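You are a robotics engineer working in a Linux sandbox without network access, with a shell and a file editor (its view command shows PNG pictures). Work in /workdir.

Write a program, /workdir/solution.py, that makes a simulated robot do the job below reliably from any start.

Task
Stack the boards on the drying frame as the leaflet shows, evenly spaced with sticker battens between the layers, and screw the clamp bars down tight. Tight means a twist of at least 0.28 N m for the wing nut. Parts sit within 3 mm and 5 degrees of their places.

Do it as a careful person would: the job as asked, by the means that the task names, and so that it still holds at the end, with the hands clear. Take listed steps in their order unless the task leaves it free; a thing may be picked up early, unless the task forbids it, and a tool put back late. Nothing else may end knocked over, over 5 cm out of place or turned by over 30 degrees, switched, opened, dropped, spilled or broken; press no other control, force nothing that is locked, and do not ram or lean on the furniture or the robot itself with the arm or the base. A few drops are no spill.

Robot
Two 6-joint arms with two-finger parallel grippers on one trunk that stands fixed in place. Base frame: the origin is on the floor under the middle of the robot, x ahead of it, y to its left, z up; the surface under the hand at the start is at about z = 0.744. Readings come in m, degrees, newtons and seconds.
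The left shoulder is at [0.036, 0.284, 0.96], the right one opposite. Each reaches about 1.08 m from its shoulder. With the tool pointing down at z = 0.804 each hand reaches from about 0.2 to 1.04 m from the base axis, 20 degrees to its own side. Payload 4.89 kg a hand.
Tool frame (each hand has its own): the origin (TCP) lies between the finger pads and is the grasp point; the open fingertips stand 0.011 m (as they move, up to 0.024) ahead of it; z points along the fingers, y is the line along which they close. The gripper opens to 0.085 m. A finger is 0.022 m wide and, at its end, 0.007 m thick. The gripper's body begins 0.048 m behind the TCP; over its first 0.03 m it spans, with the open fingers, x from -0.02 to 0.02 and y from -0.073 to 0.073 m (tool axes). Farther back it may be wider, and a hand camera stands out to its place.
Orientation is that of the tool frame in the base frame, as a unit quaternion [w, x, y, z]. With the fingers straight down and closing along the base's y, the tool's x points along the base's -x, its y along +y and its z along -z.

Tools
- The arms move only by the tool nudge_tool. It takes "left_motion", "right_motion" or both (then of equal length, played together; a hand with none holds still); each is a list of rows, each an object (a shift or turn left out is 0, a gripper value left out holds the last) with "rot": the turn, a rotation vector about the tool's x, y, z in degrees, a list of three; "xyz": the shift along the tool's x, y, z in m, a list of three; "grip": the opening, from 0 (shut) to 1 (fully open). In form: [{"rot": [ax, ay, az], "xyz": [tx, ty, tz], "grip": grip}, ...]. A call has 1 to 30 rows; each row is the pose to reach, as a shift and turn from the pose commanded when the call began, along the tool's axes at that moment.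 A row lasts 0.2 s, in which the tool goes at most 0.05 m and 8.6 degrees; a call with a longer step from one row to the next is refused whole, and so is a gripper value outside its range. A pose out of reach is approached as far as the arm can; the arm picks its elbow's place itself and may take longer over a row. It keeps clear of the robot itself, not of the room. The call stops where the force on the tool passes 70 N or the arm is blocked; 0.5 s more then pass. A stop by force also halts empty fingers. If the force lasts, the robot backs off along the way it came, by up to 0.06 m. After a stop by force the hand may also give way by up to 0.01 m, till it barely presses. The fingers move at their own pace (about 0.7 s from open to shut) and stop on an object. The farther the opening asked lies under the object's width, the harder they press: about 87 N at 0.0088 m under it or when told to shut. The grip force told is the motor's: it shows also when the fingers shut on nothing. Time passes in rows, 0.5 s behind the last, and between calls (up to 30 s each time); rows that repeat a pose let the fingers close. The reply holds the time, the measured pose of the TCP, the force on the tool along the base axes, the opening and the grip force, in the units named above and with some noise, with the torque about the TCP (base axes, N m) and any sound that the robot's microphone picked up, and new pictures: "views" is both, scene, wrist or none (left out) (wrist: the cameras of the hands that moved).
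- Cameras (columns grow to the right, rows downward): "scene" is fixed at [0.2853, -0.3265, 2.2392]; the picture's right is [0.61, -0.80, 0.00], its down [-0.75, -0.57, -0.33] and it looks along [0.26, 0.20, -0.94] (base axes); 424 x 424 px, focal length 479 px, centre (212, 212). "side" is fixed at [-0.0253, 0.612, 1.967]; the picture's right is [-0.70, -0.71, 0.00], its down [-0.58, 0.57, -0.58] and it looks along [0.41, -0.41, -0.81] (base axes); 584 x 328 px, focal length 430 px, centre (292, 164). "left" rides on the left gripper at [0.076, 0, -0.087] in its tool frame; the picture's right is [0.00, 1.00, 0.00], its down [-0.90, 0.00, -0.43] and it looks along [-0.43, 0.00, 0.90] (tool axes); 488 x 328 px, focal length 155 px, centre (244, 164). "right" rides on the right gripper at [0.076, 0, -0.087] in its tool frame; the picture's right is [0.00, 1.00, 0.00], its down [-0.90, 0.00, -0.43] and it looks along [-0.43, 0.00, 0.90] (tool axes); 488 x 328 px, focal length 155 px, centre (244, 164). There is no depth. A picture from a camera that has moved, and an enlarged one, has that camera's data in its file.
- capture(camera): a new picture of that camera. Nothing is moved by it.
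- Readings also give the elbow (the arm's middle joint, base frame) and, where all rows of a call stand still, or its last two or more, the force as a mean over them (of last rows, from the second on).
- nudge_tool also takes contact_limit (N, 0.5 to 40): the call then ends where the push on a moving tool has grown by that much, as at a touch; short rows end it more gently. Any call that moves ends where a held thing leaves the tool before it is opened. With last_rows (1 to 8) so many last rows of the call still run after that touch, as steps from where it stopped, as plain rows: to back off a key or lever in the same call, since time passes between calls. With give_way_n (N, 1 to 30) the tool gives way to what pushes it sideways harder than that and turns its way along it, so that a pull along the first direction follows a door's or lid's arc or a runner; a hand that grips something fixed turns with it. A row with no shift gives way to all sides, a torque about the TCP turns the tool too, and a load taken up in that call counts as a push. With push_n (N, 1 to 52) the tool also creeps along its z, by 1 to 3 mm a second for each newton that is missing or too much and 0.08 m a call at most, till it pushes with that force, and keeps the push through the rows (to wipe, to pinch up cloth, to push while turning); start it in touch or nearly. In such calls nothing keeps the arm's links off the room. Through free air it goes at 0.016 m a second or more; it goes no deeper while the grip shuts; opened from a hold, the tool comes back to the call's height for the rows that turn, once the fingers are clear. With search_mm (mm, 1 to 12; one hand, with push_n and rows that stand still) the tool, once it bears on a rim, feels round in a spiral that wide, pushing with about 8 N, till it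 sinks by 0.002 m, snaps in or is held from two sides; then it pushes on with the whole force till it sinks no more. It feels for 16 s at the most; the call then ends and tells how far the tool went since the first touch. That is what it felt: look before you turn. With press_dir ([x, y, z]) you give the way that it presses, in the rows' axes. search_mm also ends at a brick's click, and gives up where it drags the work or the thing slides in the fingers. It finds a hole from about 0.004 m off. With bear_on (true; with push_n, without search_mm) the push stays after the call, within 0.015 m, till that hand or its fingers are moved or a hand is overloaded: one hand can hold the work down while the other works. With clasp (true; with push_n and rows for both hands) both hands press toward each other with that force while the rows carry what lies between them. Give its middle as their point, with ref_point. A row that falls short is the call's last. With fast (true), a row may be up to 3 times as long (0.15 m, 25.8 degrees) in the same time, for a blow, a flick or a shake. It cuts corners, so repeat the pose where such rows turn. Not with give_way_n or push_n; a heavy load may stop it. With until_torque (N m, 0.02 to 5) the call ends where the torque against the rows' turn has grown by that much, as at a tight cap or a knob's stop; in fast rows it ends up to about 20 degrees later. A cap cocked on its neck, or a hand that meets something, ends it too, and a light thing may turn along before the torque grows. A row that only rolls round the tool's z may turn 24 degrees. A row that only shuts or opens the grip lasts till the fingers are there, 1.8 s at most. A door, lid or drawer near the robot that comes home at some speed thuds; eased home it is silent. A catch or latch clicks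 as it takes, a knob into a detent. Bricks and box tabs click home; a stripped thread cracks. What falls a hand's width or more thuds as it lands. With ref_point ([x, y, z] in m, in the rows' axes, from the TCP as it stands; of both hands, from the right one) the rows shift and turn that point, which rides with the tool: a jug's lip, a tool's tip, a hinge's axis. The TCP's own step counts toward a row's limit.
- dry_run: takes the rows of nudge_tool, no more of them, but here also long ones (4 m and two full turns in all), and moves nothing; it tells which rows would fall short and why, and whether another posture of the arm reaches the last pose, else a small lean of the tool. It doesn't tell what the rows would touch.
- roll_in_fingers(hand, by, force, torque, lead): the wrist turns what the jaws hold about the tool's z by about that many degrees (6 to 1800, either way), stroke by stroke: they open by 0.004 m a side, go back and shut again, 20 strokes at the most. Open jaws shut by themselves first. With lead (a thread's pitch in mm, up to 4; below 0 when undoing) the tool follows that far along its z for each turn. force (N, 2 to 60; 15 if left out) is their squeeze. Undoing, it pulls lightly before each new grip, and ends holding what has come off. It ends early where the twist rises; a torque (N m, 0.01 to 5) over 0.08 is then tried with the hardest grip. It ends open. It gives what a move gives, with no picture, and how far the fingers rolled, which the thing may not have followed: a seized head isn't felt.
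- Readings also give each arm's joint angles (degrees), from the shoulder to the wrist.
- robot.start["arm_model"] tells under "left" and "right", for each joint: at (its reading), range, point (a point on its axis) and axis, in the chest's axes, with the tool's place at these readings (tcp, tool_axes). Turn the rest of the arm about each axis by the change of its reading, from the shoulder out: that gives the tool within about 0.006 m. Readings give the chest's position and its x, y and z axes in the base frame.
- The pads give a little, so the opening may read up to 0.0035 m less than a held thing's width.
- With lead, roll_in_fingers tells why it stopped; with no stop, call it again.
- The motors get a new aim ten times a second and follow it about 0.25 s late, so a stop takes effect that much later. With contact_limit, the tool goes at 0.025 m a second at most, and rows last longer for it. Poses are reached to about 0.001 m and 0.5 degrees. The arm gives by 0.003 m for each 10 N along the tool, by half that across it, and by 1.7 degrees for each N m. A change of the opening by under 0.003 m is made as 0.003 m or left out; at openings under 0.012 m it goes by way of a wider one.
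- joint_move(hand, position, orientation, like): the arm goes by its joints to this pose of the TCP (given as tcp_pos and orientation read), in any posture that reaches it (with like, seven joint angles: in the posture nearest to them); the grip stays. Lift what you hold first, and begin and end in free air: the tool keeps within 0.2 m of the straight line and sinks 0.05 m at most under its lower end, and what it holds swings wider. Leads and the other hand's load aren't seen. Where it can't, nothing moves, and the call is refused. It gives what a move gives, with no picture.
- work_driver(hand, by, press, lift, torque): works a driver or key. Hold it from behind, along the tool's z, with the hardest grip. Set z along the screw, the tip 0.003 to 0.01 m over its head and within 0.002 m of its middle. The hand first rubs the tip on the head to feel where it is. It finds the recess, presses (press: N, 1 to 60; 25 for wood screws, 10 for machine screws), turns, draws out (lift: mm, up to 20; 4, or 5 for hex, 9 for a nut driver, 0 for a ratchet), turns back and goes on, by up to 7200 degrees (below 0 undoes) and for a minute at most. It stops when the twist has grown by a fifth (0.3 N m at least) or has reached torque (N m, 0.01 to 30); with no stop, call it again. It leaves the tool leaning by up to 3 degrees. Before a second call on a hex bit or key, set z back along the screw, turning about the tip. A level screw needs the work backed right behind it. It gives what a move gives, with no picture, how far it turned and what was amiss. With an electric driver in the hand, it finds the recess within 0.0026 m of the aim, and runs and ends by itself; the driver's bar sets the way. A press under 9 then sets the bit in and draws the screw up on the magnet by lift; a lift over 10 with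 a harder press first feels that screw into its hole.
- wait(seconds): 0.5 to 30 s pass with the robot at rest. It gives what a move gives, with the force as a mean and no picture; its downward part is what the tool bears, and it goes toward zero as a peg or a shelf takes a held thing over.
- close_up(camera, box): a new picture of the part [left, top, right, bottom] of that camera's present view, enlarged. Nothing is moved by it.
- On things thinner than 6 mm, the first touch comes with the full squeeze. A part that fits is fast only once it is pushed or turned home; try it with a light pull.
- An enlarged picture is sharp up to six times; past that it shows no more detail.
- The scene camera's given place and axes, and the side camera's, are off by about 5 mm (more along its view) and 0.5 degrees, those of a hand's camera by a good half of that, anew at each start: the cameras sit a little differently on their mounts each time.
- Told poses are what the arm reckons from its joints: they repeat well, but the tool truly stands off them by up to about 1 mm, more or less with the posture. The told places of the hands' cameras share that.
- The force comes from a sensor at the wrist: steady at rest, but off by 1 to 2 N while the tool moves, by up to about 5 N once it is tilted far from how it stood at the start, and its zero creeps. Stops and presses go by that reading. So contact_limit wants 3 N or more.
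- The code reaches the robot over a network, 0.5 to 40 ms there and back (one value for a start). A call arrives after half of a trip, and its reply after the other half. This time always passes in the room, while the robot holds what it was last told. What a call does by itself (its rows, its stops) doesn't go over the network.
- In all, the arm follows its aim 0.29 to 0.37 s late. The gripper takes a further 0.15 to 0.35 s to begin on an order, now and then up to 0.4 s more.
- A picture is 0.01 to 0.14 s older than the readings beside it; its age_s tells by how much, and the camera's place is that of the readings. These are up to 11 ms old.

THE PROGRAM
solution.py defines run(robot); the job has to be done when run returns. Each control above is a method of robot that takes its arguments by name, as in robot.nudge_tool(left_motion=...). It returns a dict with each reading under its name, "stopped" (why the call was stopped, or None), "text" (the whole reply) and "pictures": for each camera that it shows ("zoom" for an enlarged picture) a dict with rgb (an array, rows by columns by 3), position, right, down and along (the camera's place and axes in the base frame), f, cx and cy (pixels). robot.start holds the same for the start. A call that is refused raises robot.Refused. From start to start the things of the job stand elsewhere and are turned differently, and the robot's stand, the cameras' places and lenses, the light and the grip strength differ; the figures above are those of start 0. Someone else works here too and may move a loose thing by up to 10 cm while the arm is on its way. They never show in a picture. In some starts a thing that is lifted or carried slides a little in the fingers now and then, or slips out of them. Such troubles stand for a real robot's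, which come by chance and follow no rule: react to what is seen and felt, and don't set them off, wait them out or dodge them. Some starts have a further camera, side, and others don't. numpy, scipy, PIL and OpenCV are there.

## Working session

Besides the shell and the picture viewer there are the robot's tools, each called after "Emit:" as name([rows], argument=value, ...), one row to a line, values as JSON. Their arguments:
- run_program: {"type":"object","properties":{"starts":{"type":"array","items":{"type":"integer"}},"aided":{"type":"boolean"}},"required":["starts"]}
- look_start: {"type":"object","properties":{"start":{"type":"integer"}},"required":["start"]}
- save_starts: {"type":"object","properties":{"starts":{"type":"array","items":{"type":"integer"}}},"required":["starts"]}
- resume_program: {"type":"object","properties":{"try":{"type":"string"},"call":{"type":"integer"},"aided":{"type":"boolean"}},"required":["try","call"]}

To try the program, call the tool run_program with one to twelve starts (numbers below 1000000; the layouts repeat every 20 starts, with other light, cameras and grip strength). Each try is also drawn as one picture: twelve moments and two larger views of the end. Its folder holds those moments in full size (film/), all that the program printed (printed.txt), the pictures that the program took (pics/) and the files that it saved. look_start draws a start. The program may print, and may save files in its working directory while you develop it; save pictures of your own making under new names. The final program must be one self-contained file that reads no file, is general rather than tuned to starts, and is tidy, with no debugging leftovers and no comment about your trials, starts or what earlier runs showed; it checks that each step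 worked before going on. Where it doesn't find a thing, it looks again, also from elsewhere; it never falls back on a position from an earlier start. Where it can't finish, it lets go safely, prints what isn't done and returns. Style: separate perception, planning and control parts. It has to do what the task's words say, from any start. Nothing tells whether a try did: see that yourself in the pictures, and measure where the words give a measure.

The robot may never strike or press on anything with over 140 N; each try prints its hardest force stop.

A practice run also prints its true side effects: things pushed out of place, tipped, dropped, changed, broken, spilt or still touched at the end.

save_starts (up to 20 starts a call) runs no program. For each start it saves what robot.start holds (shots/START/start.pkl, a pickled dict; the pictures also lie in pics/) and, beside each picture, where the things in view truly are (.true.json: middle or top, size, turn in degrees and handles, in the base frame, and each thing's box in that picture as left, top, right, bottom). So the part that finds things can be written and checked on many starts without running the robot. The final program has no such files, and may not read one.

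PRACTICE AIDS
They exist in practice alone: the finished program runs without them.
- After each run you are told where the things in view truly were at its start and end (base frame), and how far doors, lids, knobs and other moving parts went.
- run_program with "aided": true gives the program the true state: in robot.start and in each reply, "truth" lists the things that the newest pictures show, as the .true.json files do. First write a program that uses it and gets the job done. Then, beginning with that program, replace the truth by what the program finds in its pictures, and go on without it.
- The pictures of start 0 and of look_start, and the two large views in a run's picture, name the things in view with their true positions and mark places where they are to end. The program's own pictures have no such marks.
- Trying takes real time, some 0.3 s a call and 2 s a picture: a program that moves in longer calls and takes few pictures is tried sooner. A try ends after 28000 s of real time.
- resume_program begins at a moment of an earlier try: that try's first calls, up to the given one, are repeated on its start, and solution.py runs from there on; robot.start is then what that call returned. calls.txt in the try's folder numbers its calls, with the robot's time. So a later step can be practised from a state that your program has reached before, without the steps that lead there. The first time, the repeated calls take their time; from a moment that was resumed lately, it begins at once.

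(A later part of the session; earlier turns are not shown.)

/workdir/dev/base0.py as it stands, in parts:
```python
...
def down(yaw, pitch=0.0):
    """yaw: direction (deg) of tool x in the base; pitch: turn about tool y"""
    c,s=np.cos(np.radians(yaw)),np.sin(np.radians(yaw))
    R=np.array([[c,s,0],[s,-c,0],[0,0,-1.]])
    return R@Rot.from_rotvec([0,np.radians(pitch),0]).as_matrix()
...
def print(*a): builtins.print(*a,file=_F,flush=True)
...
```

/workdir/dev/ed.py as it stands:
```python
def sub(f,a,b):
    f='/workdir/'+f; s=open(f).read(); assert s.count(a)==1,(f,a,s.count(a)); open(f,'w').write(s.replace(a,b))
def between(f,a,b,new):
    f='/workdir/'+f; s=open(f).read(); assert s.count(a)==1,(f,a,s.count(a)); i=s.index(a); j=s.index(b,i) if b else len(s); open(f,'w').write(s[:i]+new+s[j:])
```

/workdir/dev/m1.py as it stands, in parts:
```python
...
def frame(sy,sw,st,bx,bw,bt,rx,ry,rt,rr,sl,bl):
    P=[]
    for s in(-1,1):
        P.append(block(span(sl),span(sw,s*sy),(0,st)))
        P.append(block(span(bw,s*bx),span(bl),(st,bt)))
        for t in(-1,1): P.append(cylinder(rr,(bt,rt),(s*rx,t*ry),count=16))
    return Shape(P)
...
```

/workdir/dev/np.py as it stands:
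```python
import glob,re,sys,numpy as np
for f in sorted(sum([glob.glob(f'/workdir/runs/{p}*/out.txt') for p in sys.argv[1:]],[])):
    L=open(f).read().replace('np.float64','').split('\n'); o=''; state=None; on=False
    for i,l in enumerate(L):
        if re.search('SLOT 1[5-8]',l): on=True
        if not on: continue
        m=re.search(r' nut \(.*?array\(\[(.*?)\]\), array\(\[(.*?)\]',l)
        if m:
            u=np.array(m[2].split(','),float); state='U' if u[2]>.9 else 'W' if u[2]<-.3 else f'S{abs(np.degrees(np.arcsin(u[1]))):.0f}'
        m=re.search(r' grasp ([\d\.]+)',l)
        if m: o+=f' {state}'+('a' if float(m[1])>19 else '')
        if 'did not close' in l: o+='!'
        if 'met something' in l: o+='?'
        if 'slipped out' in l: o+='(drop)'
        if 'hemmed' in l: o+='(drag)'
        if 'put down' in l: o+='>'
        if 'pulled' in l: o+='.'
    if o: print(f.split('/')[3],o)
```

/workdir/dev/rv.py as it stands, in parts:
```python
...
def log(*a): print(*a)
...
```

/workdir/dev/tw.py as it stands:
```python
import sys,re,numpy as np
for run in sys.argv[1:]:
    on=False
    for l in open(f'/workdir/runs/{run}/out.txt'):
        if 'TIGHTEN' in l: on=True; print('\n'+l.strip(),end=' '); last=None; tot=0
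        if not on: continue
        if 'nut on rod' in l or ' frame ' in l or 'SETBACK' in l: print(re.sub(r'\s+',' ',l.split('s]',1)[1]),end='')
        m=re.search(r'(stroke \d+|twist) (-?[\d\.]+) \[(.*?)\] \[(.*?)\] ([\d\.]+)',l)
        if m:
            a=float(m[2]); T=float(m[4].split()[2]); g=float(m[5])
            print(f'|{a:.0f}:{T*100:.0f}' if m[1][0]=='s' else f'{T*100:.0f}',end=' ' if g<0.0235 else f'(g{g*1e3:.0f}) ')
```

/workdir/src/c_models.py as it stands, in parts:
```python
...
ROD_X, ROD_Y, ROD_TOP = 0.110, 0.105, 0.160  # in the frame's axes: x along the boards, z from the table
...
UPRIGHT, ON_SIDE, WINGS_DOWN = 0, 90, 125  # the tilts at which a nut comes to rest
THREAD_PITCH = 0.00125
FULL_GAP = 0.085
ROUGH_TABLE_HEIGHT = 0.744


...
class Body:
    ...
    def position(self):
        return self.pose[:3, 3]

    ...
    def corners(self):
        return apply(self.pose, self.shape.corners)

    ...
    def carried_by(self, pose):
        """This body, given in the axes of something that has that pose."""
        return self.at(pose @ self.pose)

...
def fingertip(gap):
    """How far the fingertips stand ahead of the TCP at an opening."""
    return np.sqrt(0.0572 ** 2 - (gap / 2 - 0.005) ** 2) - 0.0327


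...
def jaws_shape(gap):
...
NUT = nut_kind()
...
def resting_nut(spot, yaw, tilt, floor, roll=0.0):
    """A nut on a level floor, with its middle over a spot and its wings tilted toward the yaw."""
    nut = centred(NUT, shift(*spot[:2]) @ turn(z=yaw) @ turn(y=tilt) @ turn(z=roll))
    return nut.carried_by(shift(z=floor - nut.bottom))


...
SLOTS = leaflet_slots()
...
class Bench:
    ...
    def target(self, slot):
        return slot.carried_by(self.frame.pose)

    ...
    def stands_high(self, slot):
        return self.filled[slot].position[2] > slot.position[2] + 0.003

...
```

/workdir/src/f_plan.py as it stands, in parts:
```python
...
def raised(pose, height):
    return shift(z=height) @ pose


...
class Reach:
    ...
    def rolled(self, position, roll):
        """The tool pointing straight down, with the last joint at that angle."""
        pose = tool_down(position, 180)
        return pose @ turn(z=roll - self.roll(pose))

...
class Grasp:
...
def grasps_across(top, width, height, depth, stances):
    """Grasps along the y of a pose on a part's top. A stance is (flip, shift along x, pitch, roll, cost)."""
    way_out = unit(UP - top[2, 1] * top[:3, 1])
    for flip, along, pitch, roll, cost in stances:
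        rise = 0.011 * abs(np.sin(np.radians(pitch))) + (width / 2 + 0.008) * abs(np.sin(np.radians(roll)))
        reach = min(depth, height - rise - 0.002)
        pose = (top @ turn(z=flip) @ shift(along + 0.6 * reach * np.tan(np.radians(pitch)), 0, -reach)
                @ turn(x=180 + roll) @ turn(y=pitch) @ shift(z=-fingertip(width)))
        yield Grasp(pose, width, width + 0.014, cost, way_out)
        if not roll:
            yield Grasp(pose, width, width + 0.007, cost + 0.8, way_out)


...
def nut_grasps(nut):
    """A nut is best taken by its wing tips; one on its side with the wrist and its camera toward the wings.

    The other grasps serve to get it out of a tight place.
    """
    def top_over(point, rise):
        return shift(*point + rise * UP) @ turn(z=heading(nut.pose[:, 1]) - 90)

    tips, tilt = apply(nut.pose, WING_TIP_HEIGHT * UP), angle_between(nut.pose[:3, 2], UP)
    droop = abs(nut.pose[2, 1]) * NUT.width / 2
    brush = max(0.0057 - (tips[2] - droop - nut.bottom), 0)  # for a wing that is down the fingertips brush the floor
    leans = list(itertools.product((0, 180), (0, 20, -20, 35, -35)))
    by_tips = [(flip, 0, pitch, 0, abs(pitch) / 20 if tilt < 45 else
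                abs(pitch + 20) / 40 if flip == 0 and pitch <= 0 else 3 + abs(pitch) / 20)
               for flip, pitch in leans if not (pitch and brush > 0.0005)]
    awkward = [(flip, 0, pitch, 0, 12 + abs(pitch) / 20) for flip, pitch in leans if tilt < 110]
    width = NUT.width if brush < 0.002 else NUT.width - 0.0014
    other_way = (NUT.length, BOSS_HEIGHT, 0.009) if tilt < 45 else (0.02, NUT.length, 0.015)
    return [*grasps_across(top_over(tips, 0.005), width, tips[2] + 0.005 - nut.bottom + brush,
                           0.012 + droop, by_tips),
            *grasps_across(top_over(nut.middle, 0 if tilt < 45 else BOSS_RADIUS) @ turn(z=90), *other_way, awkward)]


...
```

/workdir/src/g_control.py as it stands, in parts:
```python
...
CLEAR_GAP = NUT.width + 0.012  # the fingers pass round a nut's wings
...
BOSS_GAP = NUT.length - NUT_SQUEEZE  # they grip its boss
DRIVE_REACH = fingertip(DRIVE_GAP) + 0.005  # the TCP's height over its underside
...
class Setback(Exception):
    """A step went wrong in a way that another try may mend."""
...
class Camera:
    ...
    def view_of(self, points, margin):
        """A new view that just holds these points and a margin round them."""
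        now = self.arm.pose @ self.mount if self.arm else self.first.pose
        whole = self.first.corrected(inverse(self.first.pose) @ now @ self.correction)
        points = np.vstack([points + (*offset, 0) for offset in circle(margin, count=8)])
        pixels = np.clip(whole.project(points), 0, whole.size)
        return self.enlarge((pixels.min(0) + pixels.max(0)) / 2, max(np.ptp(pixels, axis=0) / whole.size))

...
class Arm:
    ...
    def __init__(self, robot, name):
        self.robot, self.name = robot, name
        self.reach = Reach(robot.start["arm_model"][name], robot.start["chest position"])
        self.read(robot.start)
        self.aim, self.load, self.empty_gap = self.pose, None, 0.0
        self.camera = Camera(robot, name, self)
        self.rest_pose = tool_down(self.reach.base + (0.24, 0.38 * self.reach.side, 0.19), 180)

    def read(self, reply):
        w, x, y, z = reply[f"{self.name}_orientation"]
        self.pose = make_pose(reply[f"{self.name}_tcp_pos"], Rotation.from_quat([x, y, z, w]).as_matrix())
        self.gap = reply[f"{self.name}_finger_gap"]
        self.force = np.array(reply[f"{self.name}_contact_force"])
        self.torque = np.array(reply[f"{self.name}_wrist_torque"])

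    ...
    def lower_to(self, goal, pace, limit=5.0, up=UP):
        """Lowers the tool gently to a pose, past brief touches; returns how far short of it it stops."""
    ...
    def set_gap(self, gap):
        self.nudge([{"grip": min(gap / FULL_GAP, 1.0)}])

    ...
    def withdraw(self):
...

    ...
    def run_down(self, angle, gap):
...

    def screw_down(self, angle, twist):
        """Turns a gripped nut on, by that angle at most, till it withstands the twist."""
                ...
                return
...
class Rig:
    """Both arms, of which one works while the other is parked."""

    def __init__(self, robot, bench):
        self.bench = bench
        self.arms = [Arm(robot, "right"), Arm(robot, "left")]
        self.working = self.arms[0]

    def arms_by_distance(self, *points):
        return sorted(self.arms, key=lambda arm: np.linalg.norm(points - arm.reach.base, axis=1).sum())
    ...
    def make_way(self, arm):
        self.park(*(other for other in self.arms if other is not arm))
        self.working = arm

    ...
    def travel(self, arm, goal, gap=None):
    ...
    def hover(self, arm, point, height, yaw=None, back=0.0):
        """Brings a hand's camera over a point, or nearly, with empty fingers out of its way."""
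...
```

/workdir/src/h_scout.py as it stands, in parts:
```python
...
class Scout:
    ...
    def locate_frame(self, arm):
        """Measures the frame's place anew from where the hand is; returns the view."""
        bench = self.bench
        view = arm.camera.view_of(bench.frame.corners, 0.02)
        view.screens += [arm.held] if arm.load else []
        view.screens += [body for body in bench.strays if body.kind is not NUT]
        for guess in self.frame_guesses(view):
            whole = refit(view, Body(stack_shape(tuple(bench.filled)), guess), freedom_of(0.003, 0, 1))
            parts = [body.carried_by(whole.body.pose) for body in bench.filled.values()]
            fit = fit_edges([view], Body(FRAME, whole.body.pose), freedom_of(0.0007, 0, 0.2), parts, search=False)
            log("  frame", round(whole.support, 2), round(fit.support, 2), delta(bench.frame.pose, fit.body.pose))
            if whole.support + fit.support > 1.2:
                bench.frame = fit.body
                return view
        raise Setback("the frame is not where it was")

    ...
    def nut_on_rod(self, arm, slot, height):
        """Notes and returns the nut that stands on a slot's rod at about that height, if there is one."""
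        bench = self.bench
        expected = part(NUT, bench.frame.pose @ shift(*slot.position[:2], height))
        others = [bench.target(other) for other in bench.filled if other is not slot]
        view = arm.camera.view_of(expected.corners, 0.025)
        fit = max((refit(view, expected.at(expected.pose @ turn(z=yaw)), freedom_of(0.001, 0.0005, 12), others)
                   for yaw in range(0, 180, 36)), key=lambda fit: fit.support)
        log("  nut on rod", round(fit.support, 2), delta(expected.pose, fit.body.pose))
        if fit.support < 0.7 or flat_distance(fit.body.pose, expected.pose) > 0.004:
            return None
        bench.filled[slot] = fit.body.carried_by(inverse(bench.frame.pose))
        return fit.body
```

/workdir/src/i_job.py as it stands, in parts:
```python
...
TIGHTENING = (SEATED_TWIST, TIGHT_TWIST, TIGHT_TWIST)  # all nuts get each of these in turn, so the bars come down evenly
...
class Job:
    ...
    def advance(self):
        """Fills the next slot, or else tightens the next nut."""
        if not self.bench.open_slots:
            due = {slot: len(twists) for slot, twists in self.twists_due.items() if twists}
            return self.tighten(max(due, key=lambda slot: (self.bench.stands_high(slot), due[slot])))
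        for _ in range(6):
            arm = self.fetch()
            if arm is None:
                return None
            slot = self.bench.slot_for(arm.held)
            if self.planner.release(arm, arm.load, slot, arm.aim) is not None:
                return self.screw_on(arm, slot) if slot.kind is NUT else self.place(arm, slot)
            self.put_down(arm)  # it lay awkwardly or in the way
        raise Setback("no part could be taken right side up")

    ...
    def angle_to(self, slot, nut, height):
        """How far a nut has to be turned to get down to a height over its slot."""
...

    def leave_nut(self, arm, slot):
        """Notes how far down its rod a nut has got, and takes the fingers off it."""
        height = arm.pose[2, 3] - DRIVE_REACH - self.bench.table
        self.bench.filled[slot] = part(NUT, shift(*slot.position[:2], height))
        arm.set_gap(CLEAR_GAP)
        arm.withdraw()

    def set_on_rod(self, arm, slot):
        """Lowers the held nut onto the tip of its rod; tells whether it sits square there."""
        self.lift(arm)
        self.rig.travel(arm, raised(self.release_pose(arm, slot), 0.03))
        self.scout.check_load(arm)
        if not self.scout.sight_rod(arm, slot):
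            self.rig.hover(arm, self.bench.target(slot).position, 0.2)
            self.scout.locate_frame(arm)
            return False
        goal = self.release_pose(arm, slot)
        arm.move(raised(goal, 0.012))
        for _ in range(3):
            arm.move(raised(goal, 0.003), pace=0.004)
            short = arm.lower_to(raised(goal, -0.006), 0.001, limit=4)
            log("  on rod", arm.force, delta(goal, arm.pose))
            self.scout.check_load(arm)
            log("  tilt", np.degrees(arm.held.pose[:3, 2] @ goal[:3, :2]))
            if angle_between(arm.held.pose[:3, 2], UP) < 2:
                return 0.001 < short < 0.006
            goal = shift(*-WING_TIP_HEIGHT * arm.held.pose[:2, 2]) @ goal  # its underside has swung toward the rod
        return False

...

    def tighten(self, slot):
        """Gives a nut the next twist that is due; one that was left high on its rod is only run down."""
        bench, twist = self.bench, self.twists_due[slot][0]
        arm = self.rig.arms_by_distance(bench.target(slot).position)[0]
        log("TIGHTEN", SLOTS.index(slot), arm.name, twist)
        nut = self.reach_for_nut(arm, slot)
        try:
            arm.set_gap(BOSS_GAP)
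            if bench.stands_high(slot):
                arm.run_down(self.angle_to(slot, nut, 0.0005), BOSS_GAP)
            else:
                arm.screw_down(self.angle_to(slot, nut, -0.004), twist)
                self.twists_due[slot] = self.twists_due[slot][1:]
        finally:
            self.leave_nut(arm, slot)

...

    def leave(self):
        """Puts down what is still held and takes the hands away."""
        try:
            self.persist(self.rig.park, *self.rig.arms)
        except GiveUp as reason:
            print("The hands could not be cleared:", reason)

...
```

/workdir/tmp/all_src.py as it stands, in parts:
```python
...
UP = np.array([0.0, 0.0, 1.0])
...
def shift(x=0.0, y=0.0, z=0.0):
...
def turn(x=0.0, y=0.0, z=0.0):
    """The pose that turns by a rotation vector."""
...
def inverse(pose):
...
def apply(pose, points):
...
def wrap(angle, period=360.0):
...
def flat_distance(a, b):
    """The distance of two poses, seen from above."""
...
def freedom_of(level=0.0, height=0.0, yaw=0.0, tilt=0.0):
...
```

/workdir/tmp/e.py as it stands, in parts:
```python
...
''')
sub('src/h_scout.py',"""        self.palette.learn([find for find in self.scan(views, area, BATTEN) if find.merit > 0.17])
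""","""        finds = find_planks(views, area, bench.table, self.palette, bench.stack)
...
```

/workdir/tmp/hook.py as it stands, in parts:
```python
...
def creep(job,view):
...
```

```bash
cd /workdir && cat > tmp/e1.py <<'EOF'
import sys; sys.path.insert(0,'dev')
from ed import *
sub('src/i_job.py','''        """Fills the next slot, or else tightens the next nut."""
''','''        """Fills the next slot, or else tightens the next pair of nuts."""
''')
between('src/i_job.py','    def leave_nut(self','    def set_on_rod','''    def leave_nut(self, arm, slot):
        """Notes whether a nut has got down to its bar, and takes the fingers off it."""
        height = arm.pose[2, 3] - DRIVE_REACH - self.bench.target(slot).position[2]
        self.bench.filled[slot] = slot.carried_by(shift(z=height if height > HIGH_ON_ROD else -STACK_GIVE))
        arm.anchored = False
        arm.set_gap(CLEAR_GAP)
        arm.withdraw()

''')
between('src/i_job.py','    def tighten(self','    def leave(self','''    def tighten(self, first):
        """Gives a nut and the one across the frame their next twist, while each hand steadies the frame for the other.

        A nut that was left high on its rod is only run down.
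        """
        bench, only_run_down = self.bench, self.bench.stands_high(first)
        across = max(self.twists_due, key=lambda slot: flat_distance(slot.pose, first.pose))
        slots = dict(zip(self.rig.arms, sorted((first, across), key=lambda slot: bench.target(slot).position[1])))
        arms = sorted(slots, key=lambda arm: arm is not self.rig.working)
        self.rig.hover(arms[0], bench.frame.position, ROD_TOP + 0.22)
        self.scout.locate_frame(arms[0])
        log("  creep", creep(self, arms[0].camera.view_of(bench.frame.corners, 0.02)))
        try:
            nuts = [self.grip_boss(arm, slots[arm]) for arm in arms]
            for arm, nut in zip(arms, nuts):
                twists = self.twists_due[slots[arm]]
                log("TIGHTEN", SLOTS.index(slots[arm]), arm.name, twists)
                if bench.stands_high(slots[arm]):
                    arm.run_down(self.angle_to(slots[arm], nut, 0.0005), BOSS_GAP)
                elif twists and not only_run_down:
                    arm.screw_down(self.angle_to(slots[arm], nut, -0.005), twists[0])
                    self.twists_due[slots[arm]] = twists[1:]
        finally:
            for arm in arms:
                if arm.anchored:
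                    self.leave_nut(arm, slots[arm])

    def grip_boss(self, arm, slot):
        """Closes the fingers on the boss of a nut on its rod; returns the nut."""
        bench = self.bench
        self.rig.hover(arm, bench.target(slot).position, 0.16, back=arm.camera.mount[0, 3])
        nut = self.scout.nut_on_rod(arm, slot, bench.filled[slot].position[2])
        if not nut:
            bench.strays.append(bench.filled.pop(slot).carried_by(bench.frame.pose))
            self.twists_due[slot] = TIGHTENING
            raise Setback("a wing nut is not on its rod as it was left")
        roll = wrap(arm.reach.roll(nut.pose @ turn(x=180)) + 90 + 50, 180) - 50
        pose = arm.reach.rolled(nut.position + DRIVE_REACH * UP, roll)
        self.rig.travel(arm, raised(pose, 0.025), CLEAR_GAP)
        if arm.lower_to(pose, 0.004) > 0.003:
            raise Setback("the fingers met something beside the wing nut")
        arm.anchored = True
        arm.set_gap(BOSS_GAP)
        return nut

''')
sub('src/c_models.py','slot.position[2] + 0.003','slot.position[2] + HIGH_ON_ROD')
sub('src/c_models.py','THREAD_PITCH = 0.00125\n','''THREAD_PITCH = 0.00125
HIGH_ON_ROD = 0.003  # a nut so far over its bar has not been run down
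STACK_GIVE = 0.001  # how far the stack sinks under the nuts
''')
sub('src/g_control.py','''        self.aim, self.load, self.empty_gap = self.pose, None, 0.0
''','''        self.aim, self.load, self.empty_gap = self.pose, None, 0.0
        self.anchored = False  # whether the fingers hold a nut that is on its rod
''')
sub('src/g_control.py','if other is not arm))','if other is not arm and not other.anchored))')
sub('src/g_control.py','''of which one works while the other is parked."""''','''of which one works while the other is parked or steadies the frame."""''')
sub('src/h_scout.py','freedom_of(0.001, 0.0005, 12)','freedom_of(0.001, 0, 12)')
sub('src/h_scout.py','flat_distance(fit.body.pose, expected.pose) > 0.004','flat_distance(fit.body.pose, expected.pose) > 0.006')
sub('src/h_scout.py','''            if whole.support + fit.support > 1.2:
''','''            if whole.support + fit.support > (0.95 if flat_distance(fit.body.pose, guess) < 0.005 else 1.15):
''')
between('src/f_plan.py','    by_tips = [(flip','    other_way =','''    roll = 0.55 * np.degrees(np.arcsin(nut.pose[2, 1]))  # the smooth tips need pads that are nearly square to them
    by_tips = [(flip, 0, pitch, -roll if flip else roll, abs(pitch) / 20 if tilt < 45 else
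                abs(pitch + 20) / 40 if flip == 0 and pitch <= 0 else 3 + abs(pitch) / 20)
               for flip, pitch in leans if not (pitch and brush > 0.0005)]
    awkward = [(flip, 0, pitch, 0, 12 + abs(pitch) / 20) for flip, pitch in leans if tilt < 110]
''')
sub('src/f_plan.py','top_over(tips, 0.005), width,','top_over(tips, 0.005), NUT.width,')
sub('src/f_plan.py','''        if not roll:
            yield''','''        if abs(roll) < 1:
            yield''')
EOF
python3 tmp/e1.py; dev/build.sh; cat > tmp/t.py <<'EOF'
exec(open('/workdir/dev/rv.py').read())
for r in (20,-20,10,0):
    n=resting_nut(np.array([.5,0,0]),30,90,0,r)
    for g in sorted(nut_grasps(n),key=lambda g:g.cost)[:2]:
        l=n.carried_by(inverse(g.pose)); j=Body(jaws_shape(0.042),g.pose); jo=Body(jaws_shape(round(g.opening,3)),g.pose)
        print(r,g.cost,np.degrees(np.arccos(abs(l.pose[1,1]))).round(1),(l.corners[:,1].min().round(4),l.corners[:,1].max().round(4)),round(j.bottom,4),round(jo.bottom,4),[apply(g.pose,(0,s*.021,fingertip(.042)))[2].round(4) for s in (1,-1)])
EOF
python3 tmp/t.py | sed 's/np.float64//g'; dev/S 031_start216; grep -n "frame [01]" runs/031_start219/out.txt | awk '{gsub(/[\[\]]/," "); if ($7*$7+$8*$8>4) print}' | head
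```

```text
20 0.5 9.0 ((-0.0221), (0.0201)) -0.0019 -0.0007 [(-0.0003), (0.0077)]
20 3.0 9.0 ((-0.0201), (0.0221)) -0.0019 -0.0007 [(0.0077), (-0.0003)]
-20 0.5 9.0 ((-0.0201), (0.0221)) -0.0019 -0.0007 [(0.0077), (-0.0003)]
-20 3.0 9.0 ((-0.0221), (0.0201)) -0.0019 -0.0007 [(-0.0003), (0.0077)]
10 0.0 4.5 ((-0.0212), (0.0211)) 0.0017 0.0034 [(0.0062), (0.0102)]
10 0.375 4.5 ((-0.021), (0.0213)) 0.0017 0.0031 [(0.0088), (0.0128)]
0 0.0 0.0 ((-0.0211), (0.0211)) 0.002 0.0044 [(0.0057), (0.0057)]
0 0.375 0.0 ((-0.0211), (0.0211)) 0.002 0.0041 [(0.0083), (0.0083)]
== 031_start216
[78 169s] SETBACK the dark board slipped out of the fingers [0.6581 0.4336 0.9594]
[78 169s] DROPPED [0.6691 0.3847 0.9307]
[1274 2373s] END real 3009 cpu 117
The stack is built and all wing nuts are tight.
```

Emit:
run_program(starts=[202,219,210,215])

```text
start 202: the program ran to its end; ended at 4532 s after 2852 calls; force stops 0; side effects: none; picture: runs/032_start202/film.png
truly, at the start (base frame, m): drying frame middle [0.667, -0.024, 0.819], turned -91.0 degrees; dark board middle [0.476, 0.349, 0.749], turned -95.0 degrees; dark board middle [0.779, 0.31, 0.749], turned -91.0 degrees; dark board middle [0.458, -0.443, 0.749], turned -93.0 degrees; sticker batten middle [0.603, -0.374, 0.747], turned 86.0 degrees; sticker batten middle [0.675, -0.35, 0.747], turned -92.0 degrees; orange board middle [0.554, 0.375, 0.749], turned 92.0 degrees; orange board middle [0.696, 0.301, 0.749], turned -95.0 degrees; orange board middle [0.931, 0.332, 0.749], turned -93.0 degrees; sticker batten middle [0.724, -0.38, 0.747], turned -89.0 degrees; sticker batten middle [0.772, -0.393, 0.747], turned -92.0 degrees; pale board middle [0.624, 0.295, 0.749], turned -90.0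 degrees; pale board middle [0.843, 0.277, 0.749], turned -89.0 degrees; pale board middle [0.53, -0.409, 0.749], turned -87.0 degrees; clamp bar middle [0.824, -0.39, 0.751], turned -92.0 degrees; clamp bar middle [0.881, -0.351, 0.751], turned -91.0 degrees
truly, at the end (base frame, m): drying frame middle [0.662, -0.027, 0.819], turned -97.0 degrees; dark board middle [0.663, -0.027, 0.794], turned -97.0 degrees; dark board middle [0.599, -0.019, 0.794], turned -97.0 degrees; dark board middle [0.725, -0.034, 0.794], turned -97.0 degrees; sticker batten middle [0.676, 0.083, 0.81], turned 173.0 degrees; sticker batten middle [0.65, -0.135, 0.81], turned 173.0 degrees; orange board middle [0.6, -0.019, 0.826], turned 83.0 degrees; orange board middle [0.662, -0.026, 0.826], turned -97.0 degrees; orange board middle [0.722, -0.034, 0.826], turned -97.0 degrees; sticker batten middle [0.649, -0.135, 0.842], turned -7.0 degrees; sticker batten middle [0.675, 0.082, 0.842], turned -7.0 degrees; pale board middle [0.663, -0.026, 0.858], turned -97.0 degrees; pale board middle [0.602, -0.019, 0.858], turned -97.0 degrees; pale board middle [0.724, -0.034, 0.858], turned -97.0 degrees; clamp bar middle [0.675, 0.082, 0.878], turned -7.0 degrees; clamp bar middle [0.649, -0.135, 0.878], turned 173.0 degrees
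Setback: the pale board slipped out of the fingers
Setback: the wing nut slipped out of the fingers
The stack is built and all wing nuts are tight.

start 219: the program ran to its end; ended at 2199 s after 1095 calls; force stops 0; side effects: none; picture: runs/032_start219/film.png
truly, at the start (base frame, m): drying frame middle [0.708, -0.018, 0.816], turned -105.0 degrees; dark board middle [0.566, 0.388, 0.745], turned -104.0 degrees; dark board middle [0.865, 0.338, 0.745], turned -104.0 degrees; dark board middle [0.373, -0.253, 0.745], turned -104.0 degrees; sticker batten middle [0.522, -0.328, 0.743], turned -99.0 degrees; sticker batten middle [0.594, -0.312, 0.743], turned -106.0 degrees; orange board middle [0.651, 0.447, 0.745], turned -103.0 degrees; orange board middle [0.797, 0.373, 0.745], turned -101.0 degrees; orange board middle [0.978, 0.206, 0.745], turned -110.0 degrees; sticker batten middle [0.633, -0.328, 0.743], turned -105.0 degrees; sticker batten middle [0.673, -0.339, 0.743], turned 74.0 degrees; pale board middle [0.698, 0.354, 0.745], turned -105.0 degrees; pale board middle [0.923, 0.293, 0.745], turned -105.0 degrees; pale board middle [0.451, -0.313, 0.745], turned -107.0 degrees; clamp bar middle [0.744, -0.358, 0.747], turned -105.0 degrees; clamp bar middle [0.786, -0.421, 0.747], turned 78.0 degrees
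truly, at the end (base frame, m): drying frame middle [0.709, -0.016, 0.816], turned -106.0 degrees; dark board middle [0.709, -0.015, 0.791], turned -106.0 degrees; dark board middle [0.648, 0.001, 0.791], turned -106.0 degrees; dark board middle [0.769, -0.032, 0.791], turned -106.0 degrees; sticker batten middle [0.739, 0.09, 0.839], turned -16.0 degrees; sticker batten middle [0.679, -0.121, 0.807], turned -16.0 degrees; orange board middle [0.768, -0.032, 0.823], turned -106.0 degrees; orange board middle [0.648, 0.001, 0.823], turned -105.0 degrees; orange board middle [0.709, -0.015, 0.823], turned -106.0 degrees; sticker batten middle [0.739, 0.09, 0.807], turned -16.0 degrees; sticker batten middle [0.679, -0.121, 0.839], turned 164.0 degrees; pale board middle [0.708, -0.016, 0.855], turned -106.0 degrees; pale board middle [0.649, 0.0, 0.855], turned -106.0 degrees; pale board middle [0.768, -0.033, 0.855], turned -105.0 degrees; clamp bar middle [0.68, -0.121, 0.875], turned -16.0 degrees; clamp bar middle [0.738, 0.089, 0.875], turned 164.0 degrees
Setback: the pale board slipped out of the fingers
The stack is built and all wing nuts are tight.

start 210: the program ran to its end; ended at 2198 s after 1112 calls; force stops 0; side effects: none; picture: runs/032_start210/film.png
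truly, at the start (base frame, m): drying frame middle [0.593, 0.067, 0.816], turned -101.0 degrees; dark board middle [0.467, 0.448, 0.746], turned -102.0 degrees; dark board middle [0.756, 0.404, 0.746], turned -103.0 degrees; dark board middle [0.34, -0.212, 0.746], turned -96.0 degrees; sticker batten middle [0.476, -0.259, 0.744], turned 81.0 degrees; sticker batten middle [0.533, -0.241, 0.744], turned -98.0 degrees; orange board middle [0.538, 0.408, 0.746], turned -98.0 degrees; orange board middle [0.68, 0.392, 0.746], turned -101.0 degrees; orange board middle [0.901, 0.329, 0.746], turned -102.0 degrees; sticker batten middle [0.578, -0.3, 0.744], turned -102.0 degrees; sticker batten middle [0.632, -0.287, 0.744], turned -101.0 degrees; pale board middle [0.607, 0.406, 0.746], turned -101.0 degrees; pale board middle [0.815, 0.265, 0.746], turned -104.0 degrees; pale board middle [0.402, -0.257, 0.746], turned -101.0 degrees; clamp bar middle [0.693, -0.279, 0.748], turned -100.0 degrees; clamp bar middle [0.755, -0.279, 0.748], turned 77.0 degrees
truly, at the end (base frame, m): drying frame middle [0.593, 0.067, 0.816], turned -101.0 degrees; dark board middle [0.592, 0.067, 0.791], turned -101.0 degrees; dark board middle [0.532, 0.08, 0.791], turned -101.0 degrees; dark board middle [0.653, 0.055, 0.792], turned -101.0 degrees; sticker batten middle [0.614, 0.175, 0.807], turned 169.0 degrees; sticker batten middle [0.571, -0.04, 0.807], turned -11.0 degrees; orange board middle [0.532, 0.078, 0.823], turned -101.0 degrees; orange board middle [0.592, 0.067, 0.823], turned -101.0 degrees; orange board middle [0.654, 0.054, 0.823], turned -101.0 degrees; sticker batten middle [0.614, 0.175, 0.839], turned -11.0 degrees; sticker batten middle [0.572, -0.04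, 0.839], turned -11.0 degrees; pale board middle [0.531, 0.079, 0.855], turned -101.0 degrees; pale board middle [0.592, 0.066, 0.855], turned -101.0 degrees; pale board middle [0.652, 0.054, 0.855], turned -101.0 degrees; clamp bar middle [0.572, -0.041, 0.875], turned -12.0 degrees; clamp bar middle [0.614, 0.174, 0.875], turned 169.0 degrees
Setback: the dark board slipped out of the fingers
Setback: the dark board slipped out of the fingers
Setback: the orange board slipped out of the fingers
Setback: the fingers did not close on the wing nut
Setback: the fingers did not close on the wing nut
Setback: the fingers did not close on the wing nut
The stack is built and all wing nuts are tight.

start 215: the program ran to its end; ended at 2147 s after 1075 calls; force stops 0; side effects: none; picture: runs/032_start215/film.png
truly, at the start (base frame, m): drying frame middle [0.671, -0.059, 0.824], turned -80.0 degrees; dark board middle [0.346, 0.208, 0.753], turned -78.0 degrees; dark board middle [0.653, 0.284, 0.753], turned -79.0 degrees; dark board middle [0.521, -0.483, 0.753], turned -81.0 degrees; sticker batten middle [0.653, -0.374, 0.751], turned -75.0 degrees; sticker batten middle [0.726, -0.442, 0.751], turned -78.0 degrees; orange board middle [0.432, 0.247, 0.753], turned -76.0 degrees; orange board middle [0.576, 0.27, 0.753], turned -76.0 degrees; orange board middle [0.802, 0.356, 0.753], turned -77.0 degrees; sticker batten middle [0.761, -0.38, 0.751], turned -78.0 degrees; sticker batten middle [0.813, -0.381, 0.751], turned -74.0 degrees; pale board middle [0.493, 0.273, 0.753], turned -76.0 degrees; pale board middle [0.75, 0.293, 0.753], turned -75.0 degrees; pale board middle [0.602, -0.444, 0.753], turned -74.0 degrees; clamp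 bar middle [0.895, -0.408, 0.755], turned 103.0 degrees; clamp bar middle [0.946, -0.259, 0.755], turned -73.0 degrees
truly, at the end (base frame, m): drying frame middle [0.67, -0.058, 0.824], turned -81.0 degrees; dark board middle [0.67, -0.058, 0.799], turned -81.0 degrees; dark board middle [0.608, -0.069, 0.799], turned -81.0 degrees; dark board middle [0.731, -0.048, 0.799], turned -81.0 degrees; sticker batten middle [0.687, -0.167, 0.815], turned -171.0 degrees; sticker batten middle [0.652, 0.049, 0.846], turned 9.0 degrees; orange board middle [0.608, -0.069, 0.831], turned -80.0 degrees; orange board middle [0.669, -0.059, 0.831], turned -81.0 degrees; orange board middle [0.731, -0.049, 0.831], turned -80.0 degrees; sticker batten middle [0.652, 0.05, 0.815], turned 10.0 degrees; sticker batten middle [0.687, -0.167, 0.847], turned -170.0 degrees; pale board middle [0.608, -0.069, 0.862], turned -81.0 degrees; pale board middle [0.67, -0.059, 0.862], turned -81.0 degrees; pale board middle [0.731, -0.049, 0.862], turned -81.0 degrees; clamp bar middle [0.652, 0.049, 0.882], turned -171.0 degrees; clamp bar middle [0.688, -0.166, 0.882], turned -171.0 degrees
Setback: the pale board slipped out of the fingers
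The stack is built and all wing nuts are tight.
```

```bash
cd /workdir; grep "TIGHTEN" runs/032_start202/out.txt | cut -c1-60; python3 dev/tw.py 032_start202 | sed 's/ frame .*//' | cut -c1-420 | sed -n '2,9p'; python3 dev/np.py 032
```

```text
[2566 3931s] TIGHTEN 18 left (0.2, 0.45, 0.45)
[2590 4005s] TIGHTEN 15 right (0.2, 0.45, 0.45)
[2629 4072s] TIGHTEN 16 right (0.2, 0.45, 0.45)
[2662 4119s] TIGHTEN 17 left (0.2, 0.45, 0.45)
[2686 4171s] TIGHTEN 18 left (0.45, 0.45)
[2695 4210s] TIGHTEN 15 right (0.45, 0.45)
[2753 4297s] TIGHTEN 16 right (0.45, 0.45)
[2777 4341s] TIGHTEN 17 left (0.45, 0.45)
[2804 4402s] TIGHTEN 18 left (0.45,)
[2809 4423s] TIGHTEN 15 right (0.45,)
[2835 4481s] TIGHTEN 16 right (0.45,)
[2838 4495s] TIGHTEN 17 left (0.45,)
[2566 3931s] TIGHTEN 18 left (0.2, 0.45, 0.45) |-15:2 |29:2 |73:2 |90:2 |-46:6 |-2:8 |42:7 |86:13 |-50:15 |-6:22 11 22 13 20 20 21 |16:-4 20 26 19 
[2590 4005s] TIGHTEN 15 right (0.2, 0.45, 0.45) |-67:-12 19 20 18 20 16 22 |-58:-9 12 20 20 24 14 19 |-54:-9 15 23 21 
[2629 4072s] TIGHTEN 16 right (0.2, 0.45, 0.45) |-89:8 |-45:21 7 17 15 17 20 23 |-28:-12 8 17 18 18 17 19 |-22:-7 12 17 22 7 26 11 |2:-12 12 23 10 22 10 27 |6:-12 19 29 26 
[2662 4119s] TIGHTEN 17 left (0.2, 0.45, 0.45) |45:-2 25 24 
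[2686 4171s] TIGHTEN 18 left (0.45, 0.45) |14:13 |35:19 |57:31 |79:33 |89:39 |-69:52 51 
[2695 4210s] TIGHTEN 15 right (0.45, 0.45) |-60:6 |-45:15 28 41 35 42 44 44 |-40:17 36 34 51 35 42 58 |-37:6 40 39 41 52 25 37 |-33:3 45 39 42 33 40 53 |-29:5 46 29 41 33 55 41 
[2753 4297s] TIGHTEN 16 right (0.45, 0.45) |1:4 |22:23 |44:32 |66:57 31 54 20 35 37 50 |77:-1 33 40 45 46 25 44 |80:1 46 35 58 27 48 40 
[2777 4341s] TIGHTEN 17 left (0.45, 0.45) |40:14 |52:19 46 37 57 45 
032_start202  U. S0> S20>(drop) W> S20> U. S0> U. S0> U.
032_start210  S0> U. S0> U. S0> U. S0> S20! S20! S20! S20> U.
032_start215  S0> U. S0> U. S0> U. S0> U.
032_start219  S0> U. S0> S20> U. U. S0> U.
```

```bash
cd /workdir && ls runs | tail -8 && wc -l src/* && cat dev/build.sh && cat dev/S dev/L && ls runs/032_start202* | head -20
```

```text
031_start202
031_start214
031_start216
031_start219
032_start202
032_start210
032_start215
032_start219
    17 src/a_head.py
   161 src/b_geom.py
   259 src/c_models.py
   199 src/d_see.py
   351 src/e_find.py
   358 src/f_plan.py
   279 src/g_control.py
   309 src/h_scout.py
   319 src/i_job.py
  2252 total
#!/bin/bash
cd /workdir; cat src/*.py dev/debug.py $1 > solution.py; python3 -c "import solution"
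#!/bin/bash
# S runprefix : key events
for d in /workdir/runs/$1*; do echo "== $(basename $d)"; grep -a "SETBACK\|GIVEUP\|DROPPED\|leant\|crack\|REFUSED\|Error\|no entry\|END\|thud\|passed 70\|blocked" $d/out.txt | sed 's/np.float64//g; s/  */ /g' | cut -c1-${2:-130} | head -${3:-14}; tail -1 $d/printed.txt | cut -c1-120; done
#!/bin/bash
# L run from to [width]
awk -v a=$2 -v b=$3 '{n=substr($1,2)+0} n>=a&&n<=b' /workdir/runs/$1/out.txt | grep -v "${SKIP:-would fall short\|RESULT}" | sed 's/np.float64//g; s/  */ /g' | cut -c1-${4:-170}
calls.txt
film
film.png
out.txt
pics
printed.txt
rec.pkl
solution.py
```

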